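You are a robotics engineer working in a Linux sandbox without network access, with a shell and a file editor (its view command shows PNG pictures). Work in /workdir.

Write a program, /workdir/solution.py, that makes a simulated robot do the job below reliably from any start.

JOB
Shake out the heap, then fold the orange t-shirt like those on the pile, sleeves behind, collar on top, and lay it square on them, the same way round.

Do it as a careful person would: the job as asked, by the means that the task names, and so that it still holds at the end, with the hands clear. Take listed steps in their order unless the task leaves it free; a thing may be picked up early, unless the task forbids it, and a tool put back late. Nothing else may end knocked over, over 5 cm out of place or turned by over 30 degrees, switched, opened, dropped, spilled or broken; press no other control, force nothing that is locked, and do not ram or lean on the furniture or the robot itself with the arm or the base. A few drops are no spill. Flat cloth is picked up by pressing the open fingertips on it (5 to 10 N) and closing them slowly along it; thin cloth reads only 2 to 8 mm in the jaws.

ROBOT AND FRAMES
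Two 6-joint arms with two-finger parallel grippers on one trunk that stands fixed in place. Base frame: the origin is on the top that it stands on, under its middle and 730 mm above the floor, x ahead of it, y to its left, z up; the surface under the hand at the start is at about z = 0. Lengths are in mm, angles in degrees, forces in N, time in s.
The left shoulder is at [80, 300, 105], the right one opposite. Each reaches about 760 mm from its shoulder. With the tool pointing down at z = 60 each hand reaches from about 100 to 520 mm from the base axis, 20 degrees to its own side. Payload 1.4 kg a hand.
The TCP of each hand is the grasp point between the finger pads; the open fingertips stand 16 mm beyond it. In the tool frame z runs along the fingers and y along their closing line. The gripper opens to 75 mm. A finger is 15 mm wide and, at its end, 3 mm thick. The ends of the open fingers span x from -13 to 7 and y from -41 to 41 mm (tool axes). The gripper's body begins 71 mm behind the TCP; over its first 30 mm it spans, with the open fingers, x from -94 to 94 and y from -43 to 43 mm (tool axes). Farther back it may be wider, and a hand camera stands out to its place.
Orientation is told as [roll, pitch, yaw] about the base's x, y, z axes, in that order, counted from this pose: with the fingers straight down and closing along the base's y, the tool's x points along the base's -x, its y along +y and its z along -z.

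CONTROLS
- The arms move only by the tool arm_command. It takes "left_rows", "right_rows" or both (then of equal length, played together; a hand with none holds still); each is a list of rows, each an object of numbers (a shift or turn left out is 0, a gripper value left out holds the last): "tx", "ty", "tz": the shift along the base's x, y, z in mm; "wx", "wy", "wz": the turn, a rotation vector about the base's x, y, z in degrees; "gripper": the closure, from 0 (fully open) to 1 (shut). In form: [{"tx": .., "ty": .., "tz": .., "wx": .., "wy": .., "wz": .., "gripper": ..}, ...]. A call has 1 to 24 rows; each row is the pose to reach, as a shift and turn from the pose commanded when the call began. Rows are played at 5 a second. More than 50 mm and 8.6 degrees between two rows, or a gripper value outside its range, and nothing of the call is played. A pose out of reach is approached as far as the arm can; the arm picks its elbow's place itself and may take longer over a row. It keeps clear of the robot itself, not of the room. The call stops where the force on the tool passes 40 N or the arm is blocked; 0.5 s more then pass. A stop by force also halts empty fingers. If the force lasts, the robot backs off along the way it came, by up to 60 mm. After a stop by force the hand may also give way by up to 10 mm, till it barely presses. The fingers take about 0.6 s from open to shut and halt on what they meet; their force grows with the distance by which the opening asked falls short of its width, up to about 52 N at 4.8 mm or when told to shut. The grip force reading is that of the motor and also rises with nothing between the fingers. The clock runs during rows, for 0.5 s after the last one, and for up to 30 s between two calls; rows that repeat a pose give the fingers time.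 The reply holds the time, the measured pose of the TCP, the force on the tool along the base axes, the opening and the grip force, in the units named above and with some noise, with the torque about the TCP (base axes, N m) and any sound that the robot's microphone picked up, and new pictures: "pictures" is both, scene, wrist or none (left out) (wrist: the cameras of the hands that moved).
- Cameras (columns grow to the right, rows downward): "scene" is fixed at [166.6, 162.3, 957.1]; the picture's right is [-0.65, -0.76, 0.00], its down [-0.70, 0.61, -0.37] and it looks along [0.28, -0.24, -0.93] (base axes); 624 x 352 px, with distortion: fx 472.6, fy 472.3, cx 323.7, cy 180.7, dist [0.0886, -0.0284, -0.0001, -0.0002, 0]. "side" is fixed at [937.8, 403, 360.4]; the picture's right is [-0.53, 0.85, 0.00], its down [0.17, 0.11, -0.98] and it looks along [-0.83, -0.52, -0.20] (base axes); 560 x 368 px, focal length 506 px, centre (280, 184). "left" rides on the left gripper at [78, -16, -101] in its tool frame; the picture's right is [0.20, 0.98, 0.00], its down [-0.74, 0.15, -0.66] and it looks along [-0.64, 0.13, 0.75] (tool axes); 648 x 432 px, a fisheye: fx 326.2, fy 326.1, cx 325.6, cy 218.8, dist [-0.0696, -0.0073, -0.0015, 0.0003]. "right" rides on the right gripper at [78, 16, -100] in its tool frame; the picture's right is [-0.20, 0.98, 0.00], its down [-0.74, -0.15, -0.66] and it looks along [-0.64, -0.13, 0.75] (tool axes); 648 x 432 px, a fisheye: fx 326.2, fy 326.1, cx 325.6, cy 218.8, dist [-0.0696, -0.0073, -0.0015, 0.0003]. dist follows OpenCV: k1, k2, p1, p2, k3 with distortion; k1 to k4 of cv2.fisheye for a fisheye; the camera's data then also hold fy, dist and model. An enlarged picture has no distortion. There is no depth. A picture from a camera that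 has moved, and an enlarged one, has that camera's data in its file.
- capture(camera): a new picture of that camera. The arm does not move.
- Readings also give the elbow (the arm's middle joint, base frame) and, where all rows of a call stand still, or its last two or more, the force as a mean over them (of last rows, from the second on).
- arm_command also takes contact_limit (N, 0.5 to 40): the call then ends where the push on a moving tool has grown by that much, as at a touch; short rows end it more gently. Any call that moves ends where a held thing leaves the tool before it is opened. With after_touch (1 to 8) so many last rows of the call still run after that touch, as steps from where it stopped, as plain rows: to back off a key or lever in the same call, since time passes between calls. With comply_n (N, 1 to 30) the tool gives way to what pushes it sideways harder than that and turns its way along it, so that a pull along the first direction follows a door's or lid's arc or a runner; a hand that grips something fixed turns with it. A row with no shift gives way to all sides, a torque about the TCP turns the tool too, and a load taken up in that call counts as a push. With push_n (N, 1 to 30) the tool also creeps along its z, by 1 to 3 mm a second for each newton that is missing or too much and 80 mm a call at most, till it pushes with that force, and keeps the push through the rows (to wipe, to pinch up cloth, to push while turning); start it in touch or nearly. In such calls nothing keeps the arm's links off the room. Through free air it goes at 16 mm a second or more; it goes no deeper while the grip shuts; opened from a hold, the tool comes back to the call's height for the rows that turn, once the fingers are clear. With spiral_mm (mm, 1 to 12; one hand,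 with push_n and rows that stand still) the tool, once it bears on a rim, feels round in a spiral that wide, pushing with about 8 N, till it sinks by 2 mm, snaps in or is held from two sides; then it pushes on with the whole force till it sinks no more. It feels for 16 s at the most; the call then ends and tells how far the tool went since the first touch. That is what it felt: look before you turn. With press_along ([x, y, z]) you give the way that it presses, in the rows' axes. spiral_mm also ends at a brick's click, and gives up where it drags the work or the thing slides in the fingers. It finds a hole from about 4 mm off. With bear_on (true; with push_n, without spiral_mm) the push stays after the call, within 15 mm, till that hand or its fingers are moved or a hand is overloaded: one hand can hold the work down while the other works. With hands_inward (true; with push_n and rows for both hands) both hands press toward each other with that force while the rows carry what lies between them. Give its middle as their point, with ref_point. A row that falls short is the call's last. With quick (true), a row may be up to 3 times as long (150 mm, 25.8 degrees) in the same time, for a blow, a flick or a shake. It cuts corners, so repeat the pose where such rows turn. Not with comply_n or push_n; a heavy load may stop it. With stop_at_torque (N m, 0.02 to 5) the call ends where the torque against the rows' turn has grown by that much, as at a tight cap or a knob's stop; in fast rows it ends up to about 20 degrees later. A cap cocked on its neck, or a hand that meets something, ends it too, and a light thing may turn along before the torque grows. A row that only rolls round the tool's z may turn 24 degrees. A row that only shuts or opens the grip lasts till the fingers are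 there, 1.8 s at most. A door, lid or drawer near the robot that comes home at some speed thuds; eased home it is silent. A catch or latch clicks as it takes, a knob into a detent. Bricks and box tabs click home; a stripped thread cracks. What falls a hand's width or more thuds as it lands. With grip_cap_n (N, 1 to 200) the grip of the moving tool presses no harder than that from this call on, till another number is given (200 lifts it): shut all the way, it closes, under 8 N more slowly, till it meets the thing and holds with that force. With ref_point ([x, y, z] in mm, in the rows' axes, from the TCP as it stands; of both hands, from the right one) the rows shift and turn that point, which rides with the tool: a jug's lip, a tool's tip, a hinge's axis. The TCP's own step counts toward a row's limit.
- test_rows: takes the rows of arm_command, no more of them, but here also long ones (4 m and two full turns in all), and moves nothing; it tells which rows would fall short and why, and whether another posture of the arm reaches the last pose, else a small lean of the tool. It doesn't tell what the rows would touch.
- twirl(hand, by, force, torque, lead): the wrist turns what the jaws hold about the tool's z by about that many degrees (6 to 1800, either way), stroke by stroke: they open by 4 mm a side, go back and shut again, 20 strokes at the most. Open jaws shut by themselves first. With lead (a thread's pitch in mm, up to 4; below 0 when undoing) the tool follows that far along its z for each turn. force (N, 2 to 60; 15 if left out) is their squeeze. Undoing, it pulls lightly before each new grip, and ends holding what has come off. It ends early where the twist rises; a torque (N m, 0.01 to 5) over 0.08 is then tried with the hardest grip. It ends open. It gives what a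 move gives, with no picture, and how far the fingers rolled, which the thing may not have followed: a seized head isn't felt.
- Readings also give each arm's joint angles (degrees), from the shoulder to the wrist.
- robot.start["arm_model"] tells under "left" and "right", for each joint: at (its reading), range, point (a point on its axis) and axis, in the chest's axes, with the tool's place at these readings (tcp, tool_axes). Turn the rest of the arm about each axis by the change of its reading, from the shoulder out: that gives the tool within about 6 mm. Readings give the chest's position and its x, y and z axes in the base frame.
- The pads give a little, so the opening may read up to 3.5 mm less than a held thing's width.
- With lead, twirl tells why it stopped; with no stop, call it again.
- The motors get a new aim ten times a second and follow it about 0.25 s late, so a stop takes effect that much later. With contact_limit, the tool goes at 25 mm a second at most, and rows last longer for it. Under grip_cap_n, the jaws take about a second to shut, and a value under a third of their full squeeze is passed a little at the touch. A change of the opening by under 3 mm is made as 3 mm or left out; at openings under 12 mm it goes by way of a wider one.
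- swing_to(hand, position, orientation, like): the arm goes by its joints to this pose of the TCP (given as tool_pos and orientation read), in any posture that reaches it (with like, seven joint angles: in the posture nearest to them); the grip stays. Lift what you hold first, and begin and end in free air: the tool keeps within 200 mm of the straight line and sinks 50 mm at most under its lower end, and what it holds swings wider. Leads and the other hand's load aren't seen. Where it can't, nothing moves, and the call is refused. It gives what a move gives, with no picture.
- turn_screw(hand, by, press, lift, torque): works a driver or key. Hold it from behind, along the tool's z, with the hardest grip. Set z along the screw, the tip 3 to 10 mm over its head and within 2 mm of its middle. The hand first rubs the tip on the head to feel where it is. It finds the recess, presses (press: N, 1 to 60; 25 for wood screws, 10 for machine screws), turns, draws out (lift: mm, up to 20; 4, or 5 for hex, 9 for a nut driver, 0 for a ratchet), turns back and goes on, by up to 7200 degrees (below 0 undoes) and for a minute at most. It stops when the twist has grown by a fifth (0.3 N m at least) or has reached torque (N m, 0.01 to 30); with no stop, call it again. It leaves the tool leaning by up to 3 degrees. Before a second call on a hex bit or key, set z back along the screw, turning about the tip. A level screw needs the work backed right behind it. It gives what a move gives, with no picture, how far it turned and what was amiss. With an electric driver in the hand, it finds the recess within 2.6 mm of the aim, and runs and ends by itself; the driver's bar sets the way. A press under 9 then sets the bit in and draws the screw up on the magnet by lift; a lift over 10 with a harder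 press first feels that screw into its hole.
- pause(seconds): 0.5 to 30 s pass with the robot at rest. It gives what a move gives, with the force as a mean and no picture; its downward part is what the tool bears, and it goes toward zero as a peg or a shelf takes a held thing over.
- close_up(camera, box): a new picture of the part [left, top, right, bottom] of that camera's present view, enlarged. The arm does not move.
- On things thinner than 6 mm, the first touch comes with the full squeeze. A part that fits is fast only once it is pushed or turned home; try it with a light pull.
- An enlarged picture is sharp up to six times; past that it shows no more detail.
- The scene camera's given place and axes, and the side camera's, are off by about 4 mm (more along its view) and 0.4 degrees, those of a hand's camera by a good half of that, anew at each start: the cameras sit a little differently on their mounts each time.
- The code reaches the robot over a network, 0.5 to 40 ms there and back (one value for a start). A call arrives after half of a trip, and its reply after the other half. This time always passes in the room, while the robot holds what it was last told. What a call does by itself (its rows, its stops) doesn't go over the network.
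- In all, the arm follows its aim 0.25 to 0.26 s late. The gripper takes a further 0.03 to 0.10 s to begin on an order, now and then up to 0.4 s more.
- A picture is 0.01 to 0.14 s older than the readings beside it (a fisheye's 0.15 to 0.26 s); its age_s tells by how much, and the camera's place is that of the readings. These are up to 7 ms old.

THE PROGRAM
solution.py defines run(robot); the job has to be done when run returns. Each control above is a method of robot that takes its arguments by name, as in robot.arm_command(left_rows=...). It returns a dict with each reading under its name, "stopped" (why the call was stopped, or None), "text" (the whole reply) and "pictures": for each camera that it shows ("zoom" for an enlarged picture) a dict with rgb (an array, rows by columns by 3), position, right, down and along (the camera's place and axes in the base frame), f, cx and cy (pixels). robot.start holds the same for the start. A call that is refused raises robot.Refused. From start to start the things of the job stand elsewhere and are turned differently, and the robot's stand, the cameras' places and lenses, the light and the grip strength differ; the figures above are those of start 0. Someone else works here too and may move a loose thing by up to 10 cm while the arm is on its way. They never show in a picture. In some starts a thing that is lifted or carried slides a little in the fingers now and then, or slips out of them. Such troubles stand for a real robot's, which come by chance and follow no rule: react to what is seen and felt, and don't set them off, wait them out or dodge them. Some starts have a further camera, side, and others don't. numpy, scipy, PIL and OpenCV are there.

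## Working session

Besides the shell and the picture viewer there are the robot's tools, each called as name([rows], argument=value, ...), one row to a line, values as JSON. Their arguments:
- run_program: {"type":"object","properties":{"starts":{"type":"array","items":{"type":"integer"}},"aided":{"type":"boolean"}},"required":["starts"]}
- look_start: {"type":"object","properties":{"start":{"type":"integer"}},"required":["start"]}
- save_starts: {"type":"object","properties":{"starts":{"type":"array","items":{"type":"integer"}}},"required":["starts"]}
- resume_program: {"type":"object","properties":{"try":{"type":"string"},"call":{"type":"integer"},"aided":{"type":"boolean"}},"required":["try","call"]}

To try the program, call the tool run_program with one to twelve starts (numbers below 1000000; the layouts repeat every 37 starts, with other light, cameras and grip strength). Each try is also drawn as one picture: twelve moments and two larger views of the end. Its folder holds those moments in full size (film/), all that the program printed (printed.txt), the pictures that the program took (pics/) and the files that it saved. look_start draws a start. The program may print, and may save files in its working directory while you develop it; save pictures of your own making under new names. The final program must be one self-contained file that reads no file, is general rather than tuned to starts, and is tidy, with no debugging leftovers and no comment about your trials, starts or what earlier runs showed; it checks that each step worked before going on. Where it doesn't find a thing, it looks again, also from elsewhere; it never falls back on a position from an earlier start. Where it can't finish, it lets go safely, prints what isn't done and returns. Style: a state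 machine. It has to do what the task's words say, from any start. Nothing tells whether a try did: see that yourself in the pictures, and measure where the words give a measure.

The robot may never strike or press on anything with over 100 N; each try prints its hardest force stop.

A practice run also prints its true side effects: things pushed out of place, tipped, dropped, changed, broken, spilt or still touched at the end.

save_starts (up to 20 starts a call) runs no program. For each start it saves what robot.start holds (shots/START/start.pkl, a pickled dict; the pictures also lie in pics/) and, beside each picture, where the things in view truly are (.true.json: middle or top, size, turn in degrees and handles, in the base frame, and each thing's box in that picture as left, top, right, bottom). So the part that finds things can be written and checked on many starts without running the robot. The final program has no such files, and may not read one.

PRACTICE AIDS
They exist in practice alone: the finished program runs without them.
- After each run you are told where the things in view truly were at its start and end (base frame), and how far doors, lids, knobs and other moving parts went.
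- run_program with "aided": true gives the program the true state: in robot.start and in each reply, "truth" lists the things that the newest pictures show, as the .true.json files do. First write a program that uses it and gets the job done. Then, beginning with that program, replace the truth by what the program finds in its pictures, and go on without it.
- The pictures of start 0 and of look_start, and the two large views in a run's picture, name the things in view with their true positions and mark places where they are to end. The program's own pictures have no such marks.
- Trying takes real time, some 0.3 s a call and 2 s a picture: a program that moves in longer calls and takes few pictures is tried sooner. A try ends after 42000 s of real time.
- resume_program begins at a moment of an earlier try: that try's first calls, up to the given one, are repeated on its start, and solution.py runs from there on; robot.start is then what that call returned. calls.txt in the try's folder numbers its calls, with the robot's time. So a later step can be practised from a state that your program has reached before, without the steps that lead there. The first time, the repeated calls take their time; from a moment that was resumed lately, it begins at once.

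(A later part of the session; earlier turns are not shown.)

```bash
cd /workdir; cat dev/src/a_kin.py dev/src/b_cam.py
```

```text
"""Shake out a heaped t-shirt, fold it like those on the pile and lay it on them."""
import copy
import itertools
import re
from contextlib import suppress
from dataclasses import dataclass, replace
from enum import Enum

import cv2
import numpy as np
from scipy import ndimage
from scipy.spatial.transform import Rotation

# Lengths are in mm and angles in degrees throughout.

# ---------------------------------------------------------------- geometry

UP = np.array([0.0, 0.0, 1.0])


def norm(v):
    return np.linalg.norm(v, axis=-1)


def unit(v):
    return v / (norm(v)[..., None] + 1e-9)


def heading(deg):
    return np.stack([np.cos(np.radians(deg)), np.sin(np.radians(deg))], -1)


def angle(v):
    return np.degrees(np.arctan2(v[..., 1], v[..., 0]))


def wrap(deg, period=360.0):
    return (deg + period / 2) % period - period / 2


def left_of(v):
    return np.stack([-v[..., 1], v[..., 0]], -1)


def at_height(xy, z):
    xy = np.asarray(xy, float)[..., :2]
    return np.concatenate([xy, np.broadcast_to(np.asarray(z, float)[..., None], xy[..., :1].shape)], -1)


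def turn(axis, deg):
    """Rotation matrices about the x (0), y (1) or z (2) axis."""
    a = np.radians(deg)
    i, j = (axis + 1) % 3, (axis + 2) % 3
    m = np.zeros(np.shape(a) + (3, 3))
    m[..., axis, axis] = 1.0
    m[..., i, i] = m[..., j, j] = np.cos(a)
    m[..., j, i], m[..., i, j] = np.sin(a), -np.sin(a)
    return m


@dataclass
class Frame:
    """A place and a bearing on the table. Its own coordinates count along the bearing and to the left of it."""
    origin: np.ndarray
    bearing: float

    def place(self, local):
        return self.origin + np.asarray(local, float) @ turn(2, self.bearing)[:2, :2].T

    def turned(self, deg):
        return Frame(self.origin, self.bearing + deg)

    def local(self, xy):
        return (np.asarray(xy)[..., :2] - self.origin) @ turn(2, self.bearing)[:2, :2]


# ---------------------------------------------------------------- arm model

HANDS = ("left", "right")
OTHER = {"left": "right", "right": "left"}
FINGERS_DOWN = np.diag([-1.0, 1.0, -1.0])
UPPER_ARM, FOREARM, WRIST, ELBOW_SET = 264.0, 252.3, 74.0, 13.77
TOOL = np.array([44.0, 0.0, 166.3])
JOINT_LOW = np.array([-144.0, -60.0, 30.0, -84.0, 12.0, -114.0])
JOINT_HIGH = np.array([168.0, 108.0, 148.0, 85.0, 168.0, 114.0])
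STIFFNESS = np.array([80.0, 80.0, 80.0, 35.0, 18.0, 18.0]) * 1000.0  # N mm for each radian
MID_RANGE = np.array([0.0, 25.0, 75.0, 80.0, 90.0, 0.0])
# The arm as balls (x, y, z, radius) on its foot, upper arm, forearm, wrist and gripper.
LINK_BALLS = [np.array(balls, float) for balls in (
    [[0, 74, -66, 36], [0, -74, -66, 36], [0, 0, -32, 52]],
    [[-12, 0, 0, 55], [-4, 0, 42, 46], [0, 0, 100, 38], [0, 0, 155, 40], [0, 0, 210, 40], [0, 0, 264, 48]],
    [[-58, 0, 0, 46], [-55, 0, 60, 46], [-35, 0, 125, 40], [-15, 0, 195, 46], [0, 0, 252, 46]],
    [[-5, 0, 74, 40], [-78, 0, 82, 27], [-78, 0, 45, 27]],
    [[-44, 0, -125, 36], [-44, 0, -75, 32], [-85, 41, -55, 14], [-85, -41, -55, 14], [0, 44, -53, 12],
     [0, -44, -53, 12], [42, -12, -119, 14], [87, -20, -107, 18], [-4, 24, 4, 14], [-4, -24, 4, 14]])]
BALL_RADII = np.vstack(LINK_BALLS)[:, 3]
UP_TO_ELBOW, FROM_ELBOW, LONG_LINKS, FROM_WRIST = slice(8), slice(8, None), slice(2, 14), slice(14, None)
WRIST_AND_PALM = slice(13, -2)
MAST_BALLS = at_height(np.full((14, 2), [-12.0, 0.0]), np.arange(20.0, 580.0, 40.0))
MAST_RADII = np.where(MAST_BALLS[:, 2] < 130, 52.0, 32.0)


class Arm:
    """Kinematics of one arm. Joint values are always motor readings; poses are where the tool really is."""

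    def __init__(self, hand, errors=None):
        self.side = 1.0 if hand == "left" else -1.0
        self.foot = self.base = np.array([60.0, 300.0 * self.side, 105.0])
        self.offsets, self.sags = np.zeros(6), False
        if errors is not None:
            # The joints' offsets turn the tool everywhere, but hardly shift it in the middle of its range.
            self.errors, middle = errors, self.pose(MID_RANGE)[0]
            self.offsets, shift, self.camera_shift, self.camera_turn = np.split(errors, [6, 9, 12])
            self.base, self.sags = self.foot + shift + middle - self.pose(MID_RANGE)[0], True

    def deviation(self, q):
        """What the joints stand off their readings: fixed offsets and the sag under the links' weight."""
        d = np.zeros(q.shape) + self.offsets
        if self.sags:
            levers = np.sin(np.radians(np.cumsum(q[..., 1:4], -1) - [0.0, ELBOW_SET, 0.0]))
            d[..., 1:4] += levers @ np.array([[0.65, 0.0, 0.0], [0.39, 0.35, 0.0], [0.12, 0.11, 0.3]])
        return d

    def chain(self, q):
        """The place and the axes of the upper arm, the forearm, the wrist and the tool."""
        q = np.asarray(q, float)
        j1, j2, j3, j4, j5, j6 = np.moveaxis(q + self.deviation(q), -1, 0)
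        yaw = turn(2, -self.side * j1)
        upper, fore, hand = (yaw @ turn(1, a) for a in (j2, j2 + j3 - ELBOW_SET, j2 + j3 + j4))
        shoulder = self.base + 20.0 * yaw[..., 0]
        elbow = shoulder + UPPER_ARM * upper[..., 2]
        wrist = elbow + FOREARM * fore[..., 2]
        axes = hand @ turn(0, -self.side * (j5 - 90.0)) @ turn(2, -self.side * j6)
        return (shoulder, upper), (elbow, fore), (wrist, hand), (wrist + WRIST * hand[..., 2] + axes @ TOOL, axes)

    def pose(self, q):
        return self.chain(q)[-1]

    def balls(self, q):
        links = (self.foot + np.zeros(np.shape(q)[:-1] + (3,)), np.eye(3)), *self.chain(q)
        return np.concatenate([place[..., None, :] + balls[:, :3] * [1.0, self.side, 1.0] @ np.swapaxes(axes, -1, -2)
                               for (place, axes), balls in zip(links, LINK_BALLS)], -2)

    def joints(self, p, axes):
        """Readings that put the tool at this pose; NaN where it is out of reach."""
        d = p - axes @ TOOL - self.base
        out = at_height(heading(angle(d)), 0.0)
        x, z = axes[..., 0], axes[..., 2]
        pitch = np.arctan2((z * out).sum(-1), z[..., 2]) % (2 * np.pi)
        r = norm(d[..., :2]) - 20.0 - WRIST * np.sin(pitch)
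        h = d[..., 2] - WRIST * np.cos(pitch)
        bend = np.arccos(np.clip((r * r + h * h - UPPER_ARM ** 2 - FOREARM ** 2) / (2 * UPPER_ARM * FOREARM), -1, 1))
        j2 = np.arctan2(r, h) - np.arctan2(FOREARM * np.sin(bend), UPPER_ARM + FOREARM * np.cos(bend))
        j3 = bend + np.radians(ELBOW_SET)
        j5 = np.pi / 2 + self.side * np.arcsin(np.clip(np.cross(out, z)[..., 2], -1, 1))
        unrolled = out * np.cos(pitch)[..., None] - UP * np.sin(pitch)[..., None]
        j6 = -self.side * np.arctan2((np.cross(unrolled, x) * z).sum(-1), (unrolled * x).sum(-1))
        real = np.degrees(np.stack([-self.side * np.radians(angle(d)), j2, j3, pitch - j2 - j3, j5, j6], -1))
        q = real - self.deviation(real - self.offsets)
        return np.where(((q > JOINT_LOW) & (q < JOINT_HIGH)).all(-1, keepdims=True), q, np.nan)

    def pressing(self, q, newtons):
        """The aim with which the soft joints, held up at q, press the tool down with this force."""
        levers = (self.pose(q + np.degrees(1e-3) * np.eye(6))[0] - self.pose(q)[0])[:, 2] / 1e-3
        return q - np.degrees(newtons * levers / STIFFNESS)

    def bearing(self, p):
        return angle(np.asarray(p)[..., :2] - self.base[:2])


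def own_gap(balls):
    """Least distance of a hand from its own foot and upper arm, and of the arm from the robot's mast."""
    own = ball_gap(balls[..., FROM_WRIST, :], BALL_RADII[FROM_WRIST], balls[..., UP_TO_ELBOW, :], BALL_RADII[UP_TO_ELBOW])
    mast = norm(balls[..., :2] - [-6.0, 0.0]) - BALL_RADII - np.where(balls[..., 2] < 100, 52.0, 30.0)
    return np.minimum(own, mast.min(-1))


def ball_gap(a, a_radii, b, b_radii):
    squares = (a * a).sum(-1)[..., None] + (b * b).sum(-1)[..., None, :] - 2.0 * a @ np.swapaxes(b, -1, -2)
    return (np.sqrt(np.abs(squares)) - (a_radii[:, None] + b_radii)).min((-1, -2))


def arms_gap(a, b):
    return ball_gap(a, BALL_RADII, b, BALL_RADII)


NOMINAL = {hand: Arm(hand) for hand in HANDS}


def read_pose(reply, hand):
    axes = Rotation.from_euler("xyz", reply[hand + "_orientation"], degrees=True).as_matrix() @ FINGERS_DOWN
    return np.array(reply[hand + "_tool_pos"], float), axes


def read_joints(reply, hand):
    return np.delete(np.array(reply[hand + "_joint angles"], float), 2)


# ---------------------------------------------------------------- hand cameras

class Camera:
    """The fisheye on one hand: its lens, its seat on the tool and the part of the picture that the hand leaves free."""

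    def __init__(self, reply, hand):
        picture = reply["pictures"][hand]
        p, axes = read_pose(reply, hand)
        self.seat = axes.T @ (np.asarray(picture["position"]) - p)
        self.axes = Rotation.from_matrix(axes.T @ np.stack([picture[k] for k in ("right", "down", "along")], 1))
        self.focal = np.array([picture["f"], picture["fy"]])
        self.centre = np.array([picture["cx"], picture["cy"]]) - 0.5
        self.lens = np.r_[np.asarray(picture["dist"])[::-1], 1.0]

    def place(self, arm, q):
        p, axes = arm.pose(q)
        seated = Rotation.from_rotvec(arm.camera_turn, degrees=True) * self.axes
        return p + axes @ (self.seat + arm.camera_shift), axes @ seated.as_matrix()

    def pixels(self, local):
        across = np.hypot(local[..., 0], local[..., 1]) + 1e-6
        theta = np.minimum(np.arctan2(across, local[..., 2]), 1.4)
        scale = theta * np.polyval(self.lens.astype(local.dtype), theta * theta) / across
        return local[..., :2] * scale[..., None] * self.focal.astype(local.dtype) + self.centre.astype(local.dtype)

    def rays(self, pixels):
        flat = (pixels - self.centre) / self.focal
        theta = bent = norm(flat)
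        for _ in range(8):
            theta = bent / np.polyval(self.lens, theta * theta)
        return at_height(unit(flat) * np.sin(theta)[..., None], np.cos(theta))

    def margin(self, pixels):
        """How many pixels inside the picture and clear of the shut fingers these lie."""
        u, v = np.abs(pixels[..., 0] - self.centre[0]), pixels[..., 1]
        return np.minimum.reduce([v - 2, 318 - np.hypot(u, v - self.centre[1]), 0.62 * (150 + 1.25 * u - v), 320 - v])


@dataclass
class View:
    """One picture of a hand camera and the joints of both arms when it was taken."""
    hand: str
    rgb: np.ndarray
    joints: dict


def hidden(origin, points, balls, radii):
    """Whether one of the balls is in the way from origin (..., 3) to each of the points (n, 3)."""
    sights, centres = unit(points - origin[..., None, :]), balls - origin[..., None, :]
    grazing = np.sqrt(np.maximum(norm(centres) ** 2 - radii ** 2, 0.0))
    return (sights @ np.swapaxes(centres, -1, -2) > grazing[..., None, :]).any(-1)


def sighting(rig, hand, joints, points):
    """For a hand's camera: its place, the pixels of these points, and how many pixels clear each one is."""
    camera, arm = rig.cameras[hand], rig.arms[hand]
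    origin, axes = camera.place(arm, joints[hand])
    pixels = camera.pixels(((points - origin[..., None, :]) @ axes).astype(np.float32))
    others = np.vstack([rig.arms[OTHER[hand]].balls(joints[OTHER[hand]])[2:], MAST_BALLS])
    blocked = hidden(origin, points, arm.balls(joints[hand])[..., LONG_LINKS, :], BALL_RADII[LONG_LINKS] + 4)
    blocked |= hidden(origin, points, others, np.r_[np.maximum(BALL_RADII[2:] + 4, 28), MAST_RADII])
    return origin, pixels, np.where(blocked, -1.0, camera.margin(pixels))


class Grid:
    """A patch of a level plane as a picture whose columns run along x and whose rows run along y."""

    def __init__(self, points, border, step):
        points = np.reshape(points, (-1, 2))
        self.low, self.step = points.min(0) - border, step
        ticks = [np.arange(low, high + step / 2, step) for low, high in zip(self.low, points.max(0) + border)]
        self.points = np.stack(np.meshgrid(*ticks), -1)
        self.shape = self.points.shape[:2]

    def cells(self, xy):
        return (np.asarray(xy)[..., :2] - self.low) / self.step

    def sample(self, image, xy):
        cells = np.clip(np.rint(np.nan_to_num(self.cells(xy))), 0, np.array(self.shape[::-1]) - 1).astype(int)
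        return image[cells[..., 1], cells[..., 0]]

    def fill(self, polygon):
        corners = np.rint(8 * self.cells(polygon)).astype(np.int32)
        return cv2.fillPoly(np.zeros(self.shape, np.uint8), [corners], 1, shift=3) > 0

    def outline(self, mask):
        """The border of the largest blob, or None."""
        borders = cv2.findContours(mask.astype(np.uint8), cv2.RETR_EXTERNAL, cv2.CHAIN_APPROX_NONE)[0]
        return max(borders, key=cv2.contourArea)[:, 0] * self.step + self.low if borders else None

    def picture(self, rig, view, z):
        """A view laid on this patch at height z, and its pixels to the mm (zero where it shows nothing)."""
        points = at_height(self.points.reshape(-1, 2), z)
        origin, pixels, margin = sighting(rig, view.hand, view.joints, points)
        detail = rig.cameras[view.hand].focal[0] * (origin[2] - z) / norm(points - origin) ** 2
        rgb = cv2.remap(view.rgb, pixels.reshape(*self.shape, 2), None, cv2.INTER_LINEAR)
        return rgb.astype(np.float32), np.where(margin > 0, detail, 0.0).reshape(self.shape)


# ---------------------------------------------------------------- self-calibration

# Expected size of: six joint offsets, the shift of the arm's foot, the camera's shift and its turn.
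ERROR_SIZES = np.array([0.5, 0.4, 0.5, 2.5, 2.0, 3.0, 1.2, 1.2, 1.2, 1.6, 1.6, 1.6, 0.25, 0.25, 0.25])
# The marks are the ends of the dark plates on which the arms stand, each with the way it points along y.
MARKS = [(np.array([60.0, foot + 75.0 * way]), way) for foot in (300.0, -300.0) for way in (1, -1)]
PLATE_Z = 2.0


def find_marks(rig, view, reach):
    """The marks that show within reach of where they are expected, each with the pixel that shows it."""
    for mark, way in MARKS:
        grid, core = Grid(mark, 48.0 + reach, 1.0), Grid(mark, np.array([48.0, 40.0]), 1.0)
        if sighting(rig, view.hand, view.joints, at_height([mark], PLATE_Z))[2][0] < 5:
            continue
        across, along = np.moveaxis(core.points - mark, -1, 0)
        pattern = cv2.GaussianBlur(((np.abs(across) > 36) | (way * along > 25)).astype(np.float32), (0, 0), 1.5)
        rgb, detail = grid.picture(rig, view, PLATE_Z)
        used = (way * along > -15).astype(np.float32)
        scores = np.nan_to_num(cv2.matchTemplate(rgb[..., 1], pattern, cv2.TM_CCOEFF_NORMED, mask=used), posinf=0.0)
        _, score, _, corner = cv2.minMaxLoc(scores)
        seen = grid.low + corner + mark - core.low
        if score > 0.8 and grid.sample(detail, seen) > 0.15:
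            yield at_height(mark, PLATE_Z), sighting(rig, view.hand, view.joints, at_height([seen], PLATE_Z))[1][0]


def calibrate(rig, hand, views):
    """Fit an arm's errors to where its camera sees the marks; gives the number of sightings that agree."""
    camera, x, agreeing = rig.cameras[hand], np.zeros(len(ERROR_SIZES)), 0
    for reach, tolerances in ((60.0, (30, 15, 8, 5, 3, 3)), (20.0, (3, 2, 2)), (12.0, (2, 2))):
        found = [(v.joints[hand], *pair) for v in views if v.hand == hand for pair in find_marks(rig, v, reach)]
        if not found:
            return 0
        joints, marks, pixels = map(np.array, zip(*found))

        def misses(scaled):
            origins, axes = camera.place(Arm(hand, scaled * ERROR_SIZES), joints)
            return (camera.pixels(np.einsum("ni,nij->nj", marks - origins, axes)) - pixels).ravel()

        for tolerance in tolerances:
            miss = misses(x)
            slopes = np.stack([(misses(x + 1e-3 * step) - miss) / 1e-3 for step in np.eye(len(x))], 1)
            weighted = slopes.T * np.repeat(1.5 / (1.0 + (norm(miss.reshape(-1, 2)) / tolerance) ** 2), 2)
            x -= np.linalg.solve(weighted @ slopes + np.eye(len(x)), weighted @ miss + x)
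        rig.arms[hand] = Arm(hand, x * ERROR_SIZES)
        agreeing = int((norm(misses(x).reshape(-1, 2)) < 2.5).sum())
    return agreeing
```

```bash
cd /workdir; cat dev/src/c_rig.py dev/src/d_look.py
```

```text
# ---------------------------------------------------------------- motion

class Setback(Exception):
    """A step did not go as planned, so that the things have to be looked at anew."""


PARK = np.array([-60.0, -20.0, 75.0, 80.0, 90.0, 0.0])
JAWS, HELD_WIDTH = 75.0, 0.9
ROW_NAMES = ("tx", "ty", "tz", "wx", "wy", "wz", "gripper")
# Paces, as the longest step between two rows.
CREEP, GENTLE, CARRYING, STEADY, BRISK, FLICK = 14.0, 26.0, 33.0, 46.0, 90.0, 140.0


def between(keys, stations):
    """Values at fractional row numbers of a table."""
    keys = np.asarray(keys, float)
    flat = keys.reshape(len(keys), -1)
    columns = [np.interp(stations, np.arange(len(keys)), column) for column in flat.T]
    return np.stack(columns, -1).reshape(np.shape(stations) + keys.shape[1:])


def dense(keys, count):
    """A table with `count` rows on each of its legs."""
    return between(keys, np.arange(count * (len(keys) - 1) + 1) / count)


class Rig:
    """Both arms. Moves are queued as rows of postures and jaw openings, and played by flush."""

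    def __init__(self, robot):
        self.robot, self.reply = robot, robot.start
        self.cameras = {hand: Camera(robot.start, hand) for hand in HANDS}
        self.arms = {hand: Arm(hand, np.zeros(len(ERROR_SIZES))) for hand in HANDS}
        self.random = np.random.default_rng(0)
        self.opening = dict.fromkeys(HANDS, JAWS)
        self.queue, self.aim, self.commanded = [], {}, {}
        self.take_stock()

    def take_stock(self):
        self.queue = []
        self.aim = self.joints()
        self.commanded = {hand: read_pose(self.reply, hand) for hand in HANDS}

    def joints(self):
        return {hand: read_joints(self.reply, hand) for hand in HANDS}

    def lag(self, hand):
        """How far the tool is held back from its aim."""
        return np.subtract(*self.arms[hand].pose([self.aim[hand], read_joints(self.reply, hand)])[0])

    def width(self, hand):
        return self.reply[hand + "_width"]

    def stay(self, rows=1, openings=None):
        self.opening = {**self.opening, **(openings or {})}
        self.queue += [(self.aim, self.opening)] * rows

    def lead(self, paths, pace, openings=None):
        """Queue rows that take each of these hands through its postures, all in step."""
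        keys = {hand: np.vstack([self.aim[hand], path]) for hand, path in paths.items()}
        legs = max(map(len, keys.values())) - 1
        stations = np.linspace(0, legs, 24 * legs + 1)
        effort = np.full(24 * legs, 1e-6)
        for hand, postures in keys.items():
            p, axes = NOMINAL[hand].pose(between(postures, stations))
            turns = Rotation.from_matrix(axes[1:] @ axes[:-1].transpose(0, 2, 1)).magnitude()
            effort = np.maximum.reduce([effort, norm(np.diff(p, axis=0)), 6.0 * np.degrees(turns)])
        spent = np.r_[0.0, np.cumsum(effort)]
        for station in np.interp(np.linspace(0, spent[-1], int(np.ceil(spent[-1] / pace)) + 1)[1:], spent, stations):
            self.aim = {**self.aim, **{hand: between(postures, station) for hand, postures in keys.items()}}
            self.stay(1, openings)

    def rows(self, hand, steps):
        """These steps as a table of shifts, turns and closures from the pose commanded last."""
        origin, origin_axes = self.commanded[hand]
        p, axes = NOMINAL[hand].pose([aim[hand] for aim, _ in steps])
        turns = Rotation.from_matrix(axes @ origin_axes.T).as_rotvec(degrees=True)
        return np.c_[p - origin, turns, [1.0 - opening[hand] / JAWS for _, opening in steps]]

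    def flush(self):
        while self.queue:
            tables = {hand: self.rows(hand, self.queue[:24]) for hand in HANDS}
            # A call stays short of a half turn, where the rotation vector jumps.
            count = min(np.cumprod(norm(table[:, 3:6]) < 160.0).sum() for table in tables.values())
            rows = {h + "_rows": [dict(zip(ROW_NAMES, row)) for row in tables[h][:count].tolist()] for h in HANDS}
            try:
                self.reply = self.robot.arm_command(**rows, quick=True)
            except self.robot.Refused as refusal:
                self.queue, self.aim = [], self.joints()
                raise Setback(f"a move was refused: {refusal}") from refusal
            stop = self.reply["stopped"] or ""
            slip = re.search(r"row (\d+) \((left|right) hand\): the held thing left", stop)
            if slip and self.width(slip[2]) >= HELD_WIDTH:
                # Cloth that buckles between the jaws ends a call as if it had slipped out.
                self.commanded = {hand: read_pose(self.reply, hand) for hand in HANDS}
                self.queue = self.queue[max(int(slip[1]) - 1, 1):]
            elif stop or "out of reach" in self.reply["text"]:
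                self.take_stock()
                raise Setback(f"a move ended early: {stop or 'out of reach'}")
            else:
                self.commanded = {hand: NOMINAL[hand].pose(self.queue[count - 1][0][hand]) for hand in HANDS}
                self.queue = self.queue[count:]

    def gaps(self, pairs):
        """For pairs of postures: each arm's height over the table and gap to the robot, and the gap between them."""
        balls = [self.arms[hand].balls(pairs[:, i]) for i, hand in enumerate(HANDS)]
        heights = [(b[:, FROM_ELBOW, 2] - BALL_RADII[FROM_ELBOW]).min(-1) for b in balls]
        return np.stack(heights + [own_gap(b) for h, b in zip(HANDS, balls)] + [arms_gap(*balls)], -1)

    def travel(self, goals, openings=None):
        """Queue a way through free air to these postures."""
        ends = np.array([[self.aim[hand] for hand in HANDS], [goals.get(hand, self.aim[hand]) for hand in HANDS]])
        needed = np.minimum([100.0, 100.0, 15.0, 15.0, 30.0], self.gaps(ends).min(0) - 3.0)
        # Detours lead through blends of the two ends and the parked posture, with the first joint blended apart.
        blends = self.random.dirichlet([0.3] * 3, (1500, 2, 2, 2))[..., [0, 1, 1, 1, 1, 1], :]
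        detours = (blends * np.stack([*ends, [PARK, PARK]], -1)).sum(-1)
        ways = [ends] + [np.array([ends[0], *detour[:1 + i % 2], ends[1]]) for i, detour in enumerate(detours)]
        for way in sorted(ways, key=lambda w: np.abs(np.diff(w, axis=0)).max((1, 2)).sum() + 10 * len(w)):
            if (self.gaps(between(way, np.linspace(0, len(way) - 1, 20 * len(way)))) > needed).all():
                for pair in way[1:]:
                    self.lead(dict(zip(HANDS, pair)), BRISK, openings)
                return
        raise Setback("the arms find no free way")

    def photograph(self, hand, q):
        """A view from this posture, with the other arm parked."""
        self.travel({hand: q, OTHER[hand]: PARK}, dict.fromkeys(HANDS, 0.0))
        self.stay(2)
        self.flush()
        return View(hand, self.robot.capture(camera=hand)["pictures"][hand]["rgb"], self.joints())


# ---------------------------------------------------------------- looking

# Postures from which a hand's camera sees the marks and, between them, everything within the arm's reach.
SURVEY = np.array([
    [8, 23, 35, 67, 77, -109], [38, -10, 111, 76, 145, -95], [38, -36, 130, 76, 143, -77],
    [1, -29, 126, 70, 138, -91], [-67, -19, 118, 71, 130, -63], [-106, -26, 107, 77, 132, -107],
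    [-111, -41, 99, 76, 100, 109], [-47, -30, 97, 80, 21, 108], [-25, -41, 131, 71, 23, 80],
    [-4, -17, 94, 63, 81, 106], [26, 13, 105, -2, 24, 107], [44, 4, 102, -14, 24, 104],
    [58, 13, 76, 80, 84, 93], [42, -4, 107, 78, 34, 73], [39, -17, 110, 78, 57, 28],
    [46, 23, 53, 77, 76, -49], [51, 16, 71, 60, 60, -62]], float)


def redness(tint):
    return tint[..., 0] - tint[..., 1]


def blueness(tint):
    return tint[..., 2] - tint[..., 1]


def is_table(tint):
    return (np.abs(redness(tint)) < 0.11) & (np.abs(blueness(tint)) < 0.13) & (tint[..., 1] > -0.9)


def is_orange(tint):
    return (redness(tint) > 0.46) & (blueness(tint) < -0.1)


def is_blue(tint):
    return blueness(tint) - redness(tint) > 0.3


def disc(radius):
    return cv2.getStructuringElement(cv2.MORPH_ELLIPSE, (2 * radius + 1,) * 2)


def opened(mask, radius):
    return cv2.morphologyEx(mask.astype(np.uint8), cv2.MORPH_OPEN, disc(radius)) > 0


def closed(mask, radius):
    return cv2.morphologyEx(mask.astype(np.uint8), cv2.MORPH_CLOSE, disc(radius)) > 0


def depth_in(mask, step):
    """Distance from a mask's border, positive inside."""
    inner, outer = (cv2.distanceTransform(m.astype(np.uint8), cv2.DIST_L2, 5) for m in (mask, ~mask))
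    return np.where(mask, inner - 0.5, 0.5 - outer) * step


class Mosaic:
    """Several views laid on one level patch. Colours are tints: logarithms relative to the table's colour."""

    def __init__(self, eyes, views, grid, z):
        self.grid = grid
        pictures, self.details = map(np.array, zip(*(grid.picture(eyes.rig, view, z) for view in views)))
        self.tints = np.log(pictures + 4.0) - np.array([eyes.table_colour[v.hand] for v in views])[:, None, None]
        self.seen = self.details.max(0) > 0.1
        weights = self.details ** 6 + 1e-20
        self.tint = (self.tints * weights[..., None]).sum(0) / weights.sum(0)[..., None]

    def share(self, test):
        return (test(self.tints) * self.details ** 2).sum(0) / ((self.details ** 2).sum(0) + 1e-9) * self.seen

    def mask(self, test):
        """Where all good views agree on the colour; this leaves out what a raised thing only hides."""
        return (test(self.tints) | (self.details < 0.55 * self.details.max(0))).all(0) & self.seen


class Eyes:
    """Chooses where to look from, and takes the views."""

    def __init__(self, rig):
        self.rig, self.table_colour = rig, {}
        self.postures = rig.random.uniform([-130, -45, 35, -50, 18, -110], [160, 70, 150, 83, 162, 110], (45000, 6))
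        arm = rig.arms["left"]
        balls, (origins, axes) = arm.balls(self.postures), rig.cameras["left"].place(arm, self.postures)
        high = ((balls[:, FROM_ELBOW, 2] - BALL_RADII[FROM_ELBOW]).min(1) > 175) & (origins[:, 2] > 330) & (axes[:, 2, 2] < -0.3)
        beside_mast = (np.hypot(np.maximum(balls[..., 0], 0.0), balls[..., 1]) - BALL_RADII).min(1)
        clear = (own_gap(balls) > 50) & (beside_mast > 100)
        self.postures = self.postures[high & clear & (balls[..., 1].min(1) > -100)]

    def survey(self, hand, jitter=0.0):
        postures = np.clip(SURVEY + self.rig.random.uniform(-jitter, jitter, SURVEY.shape), JOINT_LOW, JOINT_HIGH)
        return [self.rig.photograph(hand, q) for q in postures]

    def learn_colours(self, views):
        grid = Grid([[0.0, -180.0], [260.0, 180.0]], 0.0, 6.0)
        for hand in HANDS:
            pictures = [grid.picture(self.rig, view, 0.0) for view in views if view.hand == hand]
            colours = np.log(np.concatenate([rgb[detail > 0] for rgb, detail in pictures]) + 4.0)
            self.table_colour[hand] = np.median(colours - colours[:, 1:2], 0) + np.median(colours[:, 1])

    def prospects(self, points):
        """For each hand and posture and each point: the size of a pixel there, and the slope of the line of sight."""
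        sizes, slopes = [], []
        for hand in HANDS:
            origins, _, margins = sighting(self.rig, hand, {hand: self.postures, OTHER[hand]: PARK}, points)
            away = points - origins[:, None]
            size = norm(away) ** 2 / -away[..., 2] / self.rig.cameras[hand].focal[0]
            sizes.append(np.where(margins > 8, size, 30.0))
            slopes.append(away[..., :2] / -away[..., 2:])
        return np.concatenate(sizes), np.concatenate(slopes)

    def photograph(self, prospect):
        hand, posture = divmod(int(prospect), len(self.postures))
        return self.rig.photograph(HANDS[hand], self.postures[posture])

    def look(self, points, count, z=0.0):
        """Views that show edges of any direction at these points sharply, and not from behind."""
        sizes, slopes = self.prospects(at_height(points, z))
        behind = np.maximum(slopes @ heading(np.arange(0.0, 360.0, 90.0)).T, 0.0)
        blurs, chosen = (2.0 * sizes[..., None] + 8.0 * behind).reshape(len(sizes), -1), [0] * count
        for i in list(range(count)) * 2:
            others = blurs[chosen[:i] + chosen[i + 1:]].min(0, initial=60.0)
            chosen[i] = np.minimum(blurs, others).sum(1).argmin()
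        return [self.photograph(prospect) for prospect in sorted(set(chosen))]

    def look_down(self, edge, outward, z):
        """A view from straight over an edge, in which what stands out shows alike at every height."""
        sizes, slopes = self.prospects(at_height(np.vstack([edge + shift * outward for shift in (-50.0, 50.0)]), z))
        return self.photograph((sizes.mean(1) + 8.0 * np.abs(slopes.mean(1) @ outward + 0.05)).argmin())


# ---------------------------------------------------------------- the table

PILE_TOP = 50.0


class Table:
    """Where the table is free for the shirt, and how high a hand has to stay elsewhere."""

    def __init__(self):
        self.grid = Grid([[-620.0, -980.0], [900.0, 980.0]], 0.0, 6.0)
        self.bare = np.zeros(self.grid.shape, bool)
        self.room = self.inland = self.heights = None

    def chart(self, eyes, views):
        mosaic = Mosaic(eyes, views, self.grid, 0.0)
        bare = mosaic.share(lambda tint: is_table(tint) | is_orange(tint)) > 0.3
        if self.inland is None:
            border = self.grid.outline(opened(mosaic.share(is_table) > 0.5, 3))
            if border is None:
                raise Setback("the table is not in sight")
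            self.inland = depth_in(self.grid.fill(cv2.convexHull(border.astype(np.float32))[:, 0]), self.grid.step)
            self.bare = bare
        self.bare = np.where(mosaic.details.max(0) > 0.42, bare, self.bare) & (self.inland > 0)
        plates = (np.abs(np.abs(self.grid.points - [60.0, 0.0]) - [0.0, 300.0]) < [40.0, 104.0]).all(-1)
        free = opened(closed(self.bare | plates, 2), 2)
        self.room = depth_in(free & ~plates, self.grid.step)
        by_pile = depth_in(opened(mosaic.share(is_blue) > 0.6, 3), self.grid.step) > -75.0
        heights = np.select([self.inland < -80, free | (self.inland < 10), by_pile], [150.0, 0.0, PILE_TOP - 4.0], 66.0)
        self.heights = cv2.dilate(heights, disc(5))
        return mosaic
```

```bash
cd /workdir; cat dev/src/e_hold.py dev/src/f_spread.py
```

```text
# ---------------------------------------------------------------- planning how a hand is held

FINGERTIP = np.array([-3.0, 0.0, 16.0])
HOVER = 115.0
ARMS_APART = 16.0
# The attitudes to choose from: a twist, a lean that keeps both fingertips level, and a roll that does not.
ATTITUDE_TICKS = np.arange(-180.0, 180.0, 15.0), np.arange(-100.0, 101.0, 10.0), np.arange(-90.0, 91.0, 15.0)
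TWIST, LEAN, ROLL = (ticks.ravel() for ticks in np.meshgrid(*ATTITUDE_TICKS, indexing="ij"))
ATTITUDES = turn(2, TWIST) @ Rotation.from_rotvec(np.c_[ROLL, LEAN, 0 * ROLL], degrees=True).as_matrix() @ FINGERS_DOWN
CHANGE_COSTS = [(wrap(ticks[:, None] - ticks) / scale) ** 2 for ticks, scale in zip(ATTITUDE_TICKS, (15.0, 36.0, 36.0))]


@dataclass
class Stroke:
    """What one hand does: it pinches at the first point of a way, and lets go at the last."""
    way: np.ndarray             # places of the fingertips
    across: np.ndarray          # heading of the line in which the fingers should close, for all points or for each
    leeway: float = 90.0        # by how much that heading may be off at the pinch
    slant: np.ndarray = 0.0     # how far the fingers point along that heading instead of down
    opening: float = 45.0
    wipe: np.ndarray = 0.0      # shift of the opened fingers before they rise
    pinches: bool = True        # if not, the way begins where the hand is
    lets_go: bool = True

    def stations(self):
        """The way with two places of approach and three of retreat, and the wanted turn of the hand at each."""
        first, last = self.way[0], self.way[-1] + self.wipe
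        approach = [at_height(first, max(HOVER, first[2] + 80.0)), first + 36.0 * UP] if self.pinches else [first] * 2
        retreat = [last + 30.0 * UP, at_height(last, max(HOVER, last[2] + 60.0))] if self.lets_go else [last] * 2
        across, slant = (np.pad(np.broadcast_to(v, len(self.way)), (2, 3), "edge") for v in (self.across, self.slant))
        return np.vstack([approach, self.way, last, retreat]), turn(2, across) @ turn(1, -slant)


class Route:
    """All postures in which a hand can pass the stations of a stroke, and the cheapest chain of them."""

    def __init__(self, hands, hand, stroke):
        self.stroke, self.arm = stroke, hands.rig.arms[hand]
        tips, turns = stroke.stations()
        axes = turns[:, None] @ ATTITUDES
        self.choices = self.arm.joints(tips[:, None] - axes @ FINGERTIP, axes)
        self.reached = ~np.isnan(self.choices[..., 0])
        self.choice_balls = self.arm.balls(self.choices[self.reached]).astype(np.float32)
        self.stiffness = 60.0 / np.clip(norm(np.diff(tips, axis=0)), 15.0, 90.0)
        deviation, tilt = np.abs(wrap(TWIST - 90.0, 180.0)), np.hypot(LEAN, ROLL)
        wishes = np.tile((tilt / 120.0) ** 2, (len(tips), 1))
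        wishes[-4] += stroke.lets_go * ((tilt / 25.0) ** 2 + (deviation / 50.0) ** 2)
        if stroke.pinches:
            uneven = np.abs(axes[2, :, 2, 1]) > abs(turns[2, 2, 0]) + 0.02
            allowed = ~uneven & (np.abs(ROLL) < 20.0) & (tilt < 55.0) & (deviation <= stroke.leeway)
            wishes[2] = np.where(allowed, (deviation / 30.0) ** 2 + (LEAN / 25.0) ** 2 + (ROLL / 10.0) ** 2, np.inf)
        else:
            wishes[2] = 200.0 * ((axes[2] - self.arm.pose(hands.rig.aim[hand])[1]) ** 2).sum((1, 2))
        leeway = hands.leeway(self.arm, self.choice_balls)
        self.costs = np.where(self.reached, wishes, np.inf)
        self.costs[self.reached] += np.where(leeway > 0.0, np.maximum(18.0 - leeway, 0.0) / 25.0, np.inf)
        self.choose(self.costs)

    def choose(self, costs):
        totals = costs.reshape(-1, *map(len, ATTITUDE_TICKS)).copy()
        for i, stiffness in enumerate(self.stiffness):
            onward = totals[i]
            for changes in CHANGE_COSTS:
                onward = (onward[..., None] + stiffness * changes[:, None, None]).min(0)
            totals[i + 1] += onward
        chain, self.cost = [totals[-1].argmin()], totals[-1].min()
        for total, stiffness in zip(totals[-2::-1], self.stiffness[::-1]):
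            changes = sum(np.ix_(*(c[i] for c, i in zip(CHANGE_COSTS, np.unravel_index(chain[0], total.shape)))))
            chain.insert(0, (total + stiffness * changes).argmin())
        self.postures = self.choices[np.arange(len(chain)), chain]
        self.balls = self.arm.balls(self.postures)

    def avoid(self, other_balls, softness):
        """Choose anew, keeping away from the other arm as it stands at each station."""
        parts = np.split(self.choice_balls, np.cumsum(self.reached.sum(1))[:-1])
        gaps = np.concatenate([arms_gap(part, other) for part, other in zip(parts, other_balls)])
        costs = self.costs.copy()
        costs[self.reached] += (np.maximum(2.0 * ARMS_APART - gaps, 0.0) / softness) ** 2
        self.choose(costs)

    def is_sound(self):
        """Whether the hand also stays on its way, and clear of the robot, between the stations."""
        postures = dense(self.postures, 2)
        places = self.arm.pose(postures)[0]
        return norm(places - dense(places[::2], 2)).max() < 35.0 and own_gap(self.arm.balls(postures)).min() > 15.0


def cost_of(plan):
    return sum(route.cost for route in plan.values())


# ---------------------------------------------------------------- pinching and carrying

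PRESS_N = 7.0


class Hands:
    """Plans and makes strokes, with one hand or with both in step. A plan gives the route for each hand."""

    def __init__(self, rig, table):
        self.rig, self.table = rig, table
        self.misses = 0     # setbacks in a row; they make the next try differ

    def leeway(self, arm, balls):
        """How much more room an arm has than it needs from itself, the mast and what is on the table."""
        hand = balls[..., WRIST_AND_PALM, :]
        over = hand[..., 2] - BALL_RADII[WRIST_AND_PALM] - self.table.grid.sample(self.table.heights, hand)
        return np.minimum(over.min(-1) - 5.0, own_gap(balls) - 20.0)

    def plan(self, strokes):
        """A plan for these strokes with which the arms stay apart; None if there is none."""
        if any(np.isnan(stroke.way).any() for stroke in strokes.values()):
            return None
        if any(len(s.way) > 1 and s.pinches for s in strokes.values()):
            pinches = {h: replace(s, way=s.way[:1], across=np.ravel(s.across)[0], slant=np.ravel(s.slant)[0],
                                  wipe=0.0, lets_go=False) for h, s in strokes.items()}
            if not self.plan(pinches):
                return None
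        routes = {hand: Route(self, hand, stroke) for hand, stroke in strokes.items()}
        if np.isinf(cost_of(routes)):
            return None
        plans = (self.keep_apart({hand: copy.copy(routes[hand]) for hand in order}) for order in itertools.permutations(routes))
        return min(filter(None, plans), key=cost_of, default=None)

    def keep_apart(self, plan):
        """Let the arms give way to each other in turn, ever more firmly; gives the plan if that succeeds."""
        parked = np.tile(PARK, (max(len(route.postures) for route in plan.values()), 1))

        def balls(hand, steps):
            return self.rig.arms[hand].balls(dense(plan[hand].postures if hand in plan else parked, steps))

        for softness, hand in itertools.product((40.0, 20.0, 10.0, 4.0), plan):
            if arms_gap(balls("left", 2), balls("right", 2)).min() < ARMS_APART + 4.0:
                plan[hand].avoid(balls(OTHER[hand], 1), softness)
        apart = arms_gap(balls("left", 2), balls("right", 2)).min() > ARMS_APART
        return plan if apart and all(route.is_sound() for route in plan.values()) else None

    def plan_either(self, *strokes):
        """The best plan for one hand to make the first of these strokes that can be made."""
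        for stroke in strokes:
            plans = list(filter(None, (self.plan({hand: stroke}) for hand in HANDS)))
            if plans:
                return min(plans, key=cost_of)
        return None

    def tip(self, hand):
        p, axes = self.rig.arms[hand].pose(self.rig.aim[hand])
        return p + axes @ FINGERTIP

    def plan_onward(self, ways, across=0.0, **manner):
        """A plan to go on along these ways from where the hands are."""
        return self.plan({hand: Stroke(np.vstack([self.tip(hand), way]), across, pinches=False, **manner)
                          for hand, way in ways.items()})

    def pinch(self, plan):
        """Press the open fingertips on the cloth and close them."""
        self.rig.travel({**dict.fromkeys(HANDS, PARK), **{h: r.postures[0] for h, r in plan.items()}},
                        {h: r.stroke.opening for h, r in plan.items()})
        self.rig.stay()
        self.advance(plan, slice(1, 2), STEADY)
        self.advance(plan, slice(2, 3), CREEP)
        self.rig.lead({h: [r.arm.pressing(r.postures[2], PRESS_N + 3.0 * min(self.misses, 1))] for h, r in plan.items()}, CREEP)
        for share in (1.0, 0.75, 0.5, 0.25, 0.0):
            self.rig.stay(1, {h: share * r.stroke.opening for h, r in plan.items()})
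        self.rig.flush()
        self.advance(plan, slice(2, 3), STEADY)
        self.check_hold(plan)

    def advance(self, plan, part, pace):
        self.rig.lead({hand: route.postures[part] for hand, route in plan.items()}, pace)

    def check_hold(self, plan):
        self.rig.flush()
        if any(self.rig.width(hand) < HELD_WIDTH for hand in plan):
            raise Setback("a hand is empty")

    def let_go(self, plan):
        self.rig.stay(2, {hand: self.rig.width(hand) + 24.0 for hand in plan})
        self.advance(plan, slice(-3, -1), GENTLE)
        self.advance(plan, slice(-1, None), STEADY)
        self.rig.flush()

    def carry(self, plan, pace):
        self.advance(plan, slice(3, -3), pace)
        self.check_hold(plan)
        self.let_go(plan)

    def make(self, plan, pace):
        self.pinch(plan)
        self.carry(plan, pace)

    def shift_to(self, heights):
        """Queue a move of these hands straight up or down to these heights, if they can go there."""
        ways = {hand: np.linspace(self.tip(hand), at_height(self.tip(hand), z), 6)[1:] for hand, z in heights.items()}
        if plan := ways and self.plan_onward(ways, lets_go=False):
            self.advance(plan, slice(3, -3), STEADY)

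    def set_down(self):
        """From any state: lower what a hand still holds, open, and rise."""
        places = {hand: self.tip(hand) for hand in HANDS}
        floors = {hand: self.table.grid.sample(self.table.heights, places[hand]) + 20.0 for hand in HANDS}
        holding = [hand for hand in HANDS if self.rig.opening[hand] == 0 and self.rig.width(hand) >= HELD_WIDTH]
        self.shift_to({hand: min(places[hand][2], floors[hand] if holding else np.inf) for hand in HANDS})
        self.rig.stay(3, dict.fromkeys(HANDS, 40.0))
        self.shift_to({hand: max(self.tip(hand)[2], HOVER + 20.0) for hand in HANDS})
        self.rig.flush()


# ---------------------------------------------------------------- shaking out

SHAKE_HEIGHT, HANG_HEIGHT = 490.0, 425.0


@dataclass
class Lane:
    """A strip of table along which the hanging shirt is drawn toward the robot."""
    end: np.ndarray
    bearing: float
    run: float

    def place(self, hand, span, out, z):
        along = heading(self.bearing)
        return at_height(self.end + np.multiply.outer(out, along) + NOMINAL[hand].side * span / 2 * left_of(along), z)


def footprint(lengths, half_width, weight):
    """Where laid cloth will lie: how far out from the held edge, how far aside, and how much it matters."""
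    return [[out, aside, weight] for out in lengths for aside in (-half_width, 0.0, half_width)]


LOOSE_SHAPE = np.array(footprint((0, 120, 250), 150.0, 1.0) + footprint([340], 60.0, 0.3))
FLAT_SHAPE = np.array(footprint((0, 100, 200, 300, 385), 150.0, 1.5) + footprint((250, 310), 232.0, 0.9))
EDGE_SHAPE = np.array(footprint([-15], 155.0, 4.0) + footprint((100, 200), 150.0, 0.5))


def rate_edges(table, bearings, shape):
    """Places and bearings for a held edge, each with a cost for what the cloth would lie on."""
    ends = Grid([[90.0, -390.0], [330.0, 390.0]], 0.0, 15.0).points.reshape(-1, 2)
    ends, bearings = np.repeat(ends, len(bearings), 0), np.tile(bearings, len(ends))
    spots = ends[:, None] + shape[:, :1] * heading(bearings)[:, None] + shape[:, 1:2] * heading(bearings + 90)[:, None]
    return ends, bearings, (np.maximum(25.0 - table.grid.sample(table.room, spots), 0.0) / 25.0) ** 2 @ shape[:, 2]


def find_lanes(table, span, shape):
    """Lanes, best first, for cloth of this shape that is held by this span."""
    ends, bearings, costs = rate_edges(table, np.linspace(-48.0, 48.0, 13), shape)
    along, aside, runs = heading(bearings), heading(bearings + 90), np.full(len(ends), 450.0)
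    for arm in NOMINAL.values():
        hand = ends + arm.side * span / 2 * aside
        offset = hand - arm.foot[:2]
        plate = norm(np.maximum(np.abs(offset) - [36.0, 100.0], 0.0))
        cramped = [150 - norm(offset), 45 - plate, 135 - norm(hand), 30 - table.grid.sample(table.room, hand)]
        edge = ends[:, None] + np.linspace(-135, 135, 7)[:, None] * aside[:, None]
        cramped += [165 - norm(edge - arm.foot[:2]).min(1), 140 - norm(edge).min(1)]
        costs += (np.maximum(cramped, 0.0) ** 2).sum(0) / 50.0
        reach = np.sqrt(np.maximum(665.0 ** 2 - (offset * aside).sum(1) ** 2, 0))
        runs = np.minimum(runs, reach - (offset * along).sum(1))
        far = ends + 340.0 * along + arm.side * 130.0 * aside
        costs += (np.maximum(norm(far - arm.foot[:2]) - 500.0, 0.0) / 70.0) ** 2
    costs += ((450.0 - runs) / 40.0) ** 2 + (bearings / 60.0) ** 2
    for _ in range(4):
        i = costs.argmin()
        yield Lane(ends[i], bearings[i], runs[i])
        costs[(norm(ends - ends[i]) < 25) & (np.abs(bearings - bearings[i]) < 20)] = np.inf


def lay_down(lane, hand, span):
    share = np.linspace(1.0, 0.0, 9)
    return lane.place(hand, span, lane.run * share, 10.0 + (HANG_HEIGHT - 10.0) * share ** 1.25)


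def facing_of(points):
    """The bearing square to the line between the left hand's point and the right hand's."""
    return wrap(angle(points[0] - points[1]) - 90.0)


def abreast(points, middles, facings, span, **manner):
    """Strokes for both hands, which start at these points and then keep this span about a common way."""
    aside = at_height(np.reshape(span, (-1, 1)) / 2 * heading(facings + 90.0), 0.0)
    manner.setdefault("wipe", at_height(-22.0 * heading(facings[-1]), 2.0))
    return {hand: Stroke(np.vstack([point, (middles + NOMINAL[hand].side * aside)[1:]]), facings, **manner)
            for hand, point in zip(HANDS, points)}


def plan_spread(hands, points, span, shape):
    """A plan to take the shirt at two points (left hand, right hand), lift it over a lane and lay it along it."""
    share, middle, apart = np.linspace(0.0, 1.0, 7), np.mean(points, 0)[:2], norm(points[0] - points[1])
    for lane in find_lanes(hands.table, span, shape):
        lift = at_height(between([middle, lane.place("left", 0.0, 0.6 * lane.run, 0.0)[:2]], share),
                         between([points[:, 2].max() + 70.0, SHAKE_HEIGHT], share ** 0.7))
        middles = np.vstack([at_height(middle, 0.0), lift, lay_down(lane, "left", 0.0)])
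        facings = np.pad(between([facing_of(points), lane.bearing], share), (1, 9), "edge")
        spans = np.r_[apart, apart - 16.0 * share, [span] * 9]
        plan = hands.plan(abreast(points, middles, facings, spans))
        if plan:
            return plan, lane
    return None


def plan_swap(hands, points):
    """A plan to lay the held edge down with one end behind the other, so that the hands can change places."""
    ends, bearings, costs = rate_edges(hands.table, np.array([-90.0, -80.0, -70.0, 70.0, 80.0, 90.0]), EDGE_SHAPE)
    span, middle = min(norm(points[0] - points[1]), 260.0), np.mean(points, 0)[:2]
    for i in np.argsort(costs + (norm(ends - [310.0, 0.0]) / 40.0) ** 2)[:60:3]:
        along = heading(bearings[i])
        keys = [[*middle, 70.0, facing_of(points)], [*ends[i] + 110.0 * along + [60.0, 0.0], 450.0, bearings[i] / 2],
                [*ends[i] + 170.0 * along, 220.0, bearings[i]], [*ends[i], 10.0, bearings[i]]]
        way = np.vstack([[*middle, 0.0, facing_of(points)], dense(keys, 5)])
        eased = np.interp(np.arange(len(way)), [1, 6], [1.0, 0.0])
        plan = hands.plan(abreast(points, way[:, :3], way[:, 3], span + eased * (norm(points[0] - points[1]) - span)))
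        if plan and plan_spread(hands, at_height([plan[h].stroke.way[-1] for h in HANDS[::-1]], 0.0), span, FLAT_SHAPE):
            return plan, Lane(ends[i], bearings[i], 250.0)
    return None


def spread(hands, plan, lane, span):
    """Lift the pinched shirt, draw it taut or to this span, shake it and lay it down."""
    def aloft(width, moves, pace):
        ways = {hand: [lane.place(hand, width, 0.6 * lane.run + out, SHAKE_HEIGHT + up) for out, up in moves] for hand in HANDS}
        onward = hands.plan_onward(ways, lane.bearing, lets_go=False)
        for i in range(len(moves) if onward else 0):
            hands.advance(onward, slice(3 + i, 4 + i), pace)
        return onward

    hands.advance(plan, slice(3, 4), STEADY)
    hands.advance(plan, slice(4, 10), 70.0)
    while True:
        hands.check_hold(plan)
        width = norm(hands.tip("left") - hands.tip("right"))
        pull = (hands.rig.lag("left") - hands.rig.lag("right"))[:2] @ heading(lane.bearing + 90.0)
        if pull > 20.0 or width > span - 1.0 or not aloft(min(width + 36.0, span), [(0, 0)], STEADY):
            break
    width -= 2.0 * max(pull - 8.0, 0.0)
    aloft(width, [(-50, -80), (40, 0), (-50, -80), (40, 0)], FLICK)
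    for shift, narrowing in itertools.product((0.0, 30.0, 60.0), (0.0, 30.0)):
        moved = replace(lane, end=lane.end + shift * heading(lane.bearing), run=lane.run - 1.5 * shift)
        ways = {hand: lay_down(moved, hand, width - narrowing) for hand in HANDS}
        if onward := hands.plan_onward(ways, lane.bearing, wipe=plan["left"].stroke.wipe):
            plan = onward
            break
    hands.advance(plan, slice(-12, -11), 70.0)
    hands.advance(plan, slice(-11, -3), STEADY)
    hands.check_hold(plan)
    hands.let_go(plan)


def plan_fetch(hands, hand, point, lane):
    """A plan to lift the shirt by one point and draw it across the lane, where both hands reach it."""
    middle = min(0.45 * lane.run, 170.0)
    keys = [point, at_height(point[:2] + [40.0, 0.0], 260.0), lane.place(hand, -200.0, middle, SHAKE_HEIGHT),
            lane.place(hand, 300.0, middle, 25.0)]
    way = dense(keys, 6)
    return hands.plan({hand: Stroke(way, np.unwrap(NOMINAL[hand].bearing(way), period=360.0) + 90.0)})
```

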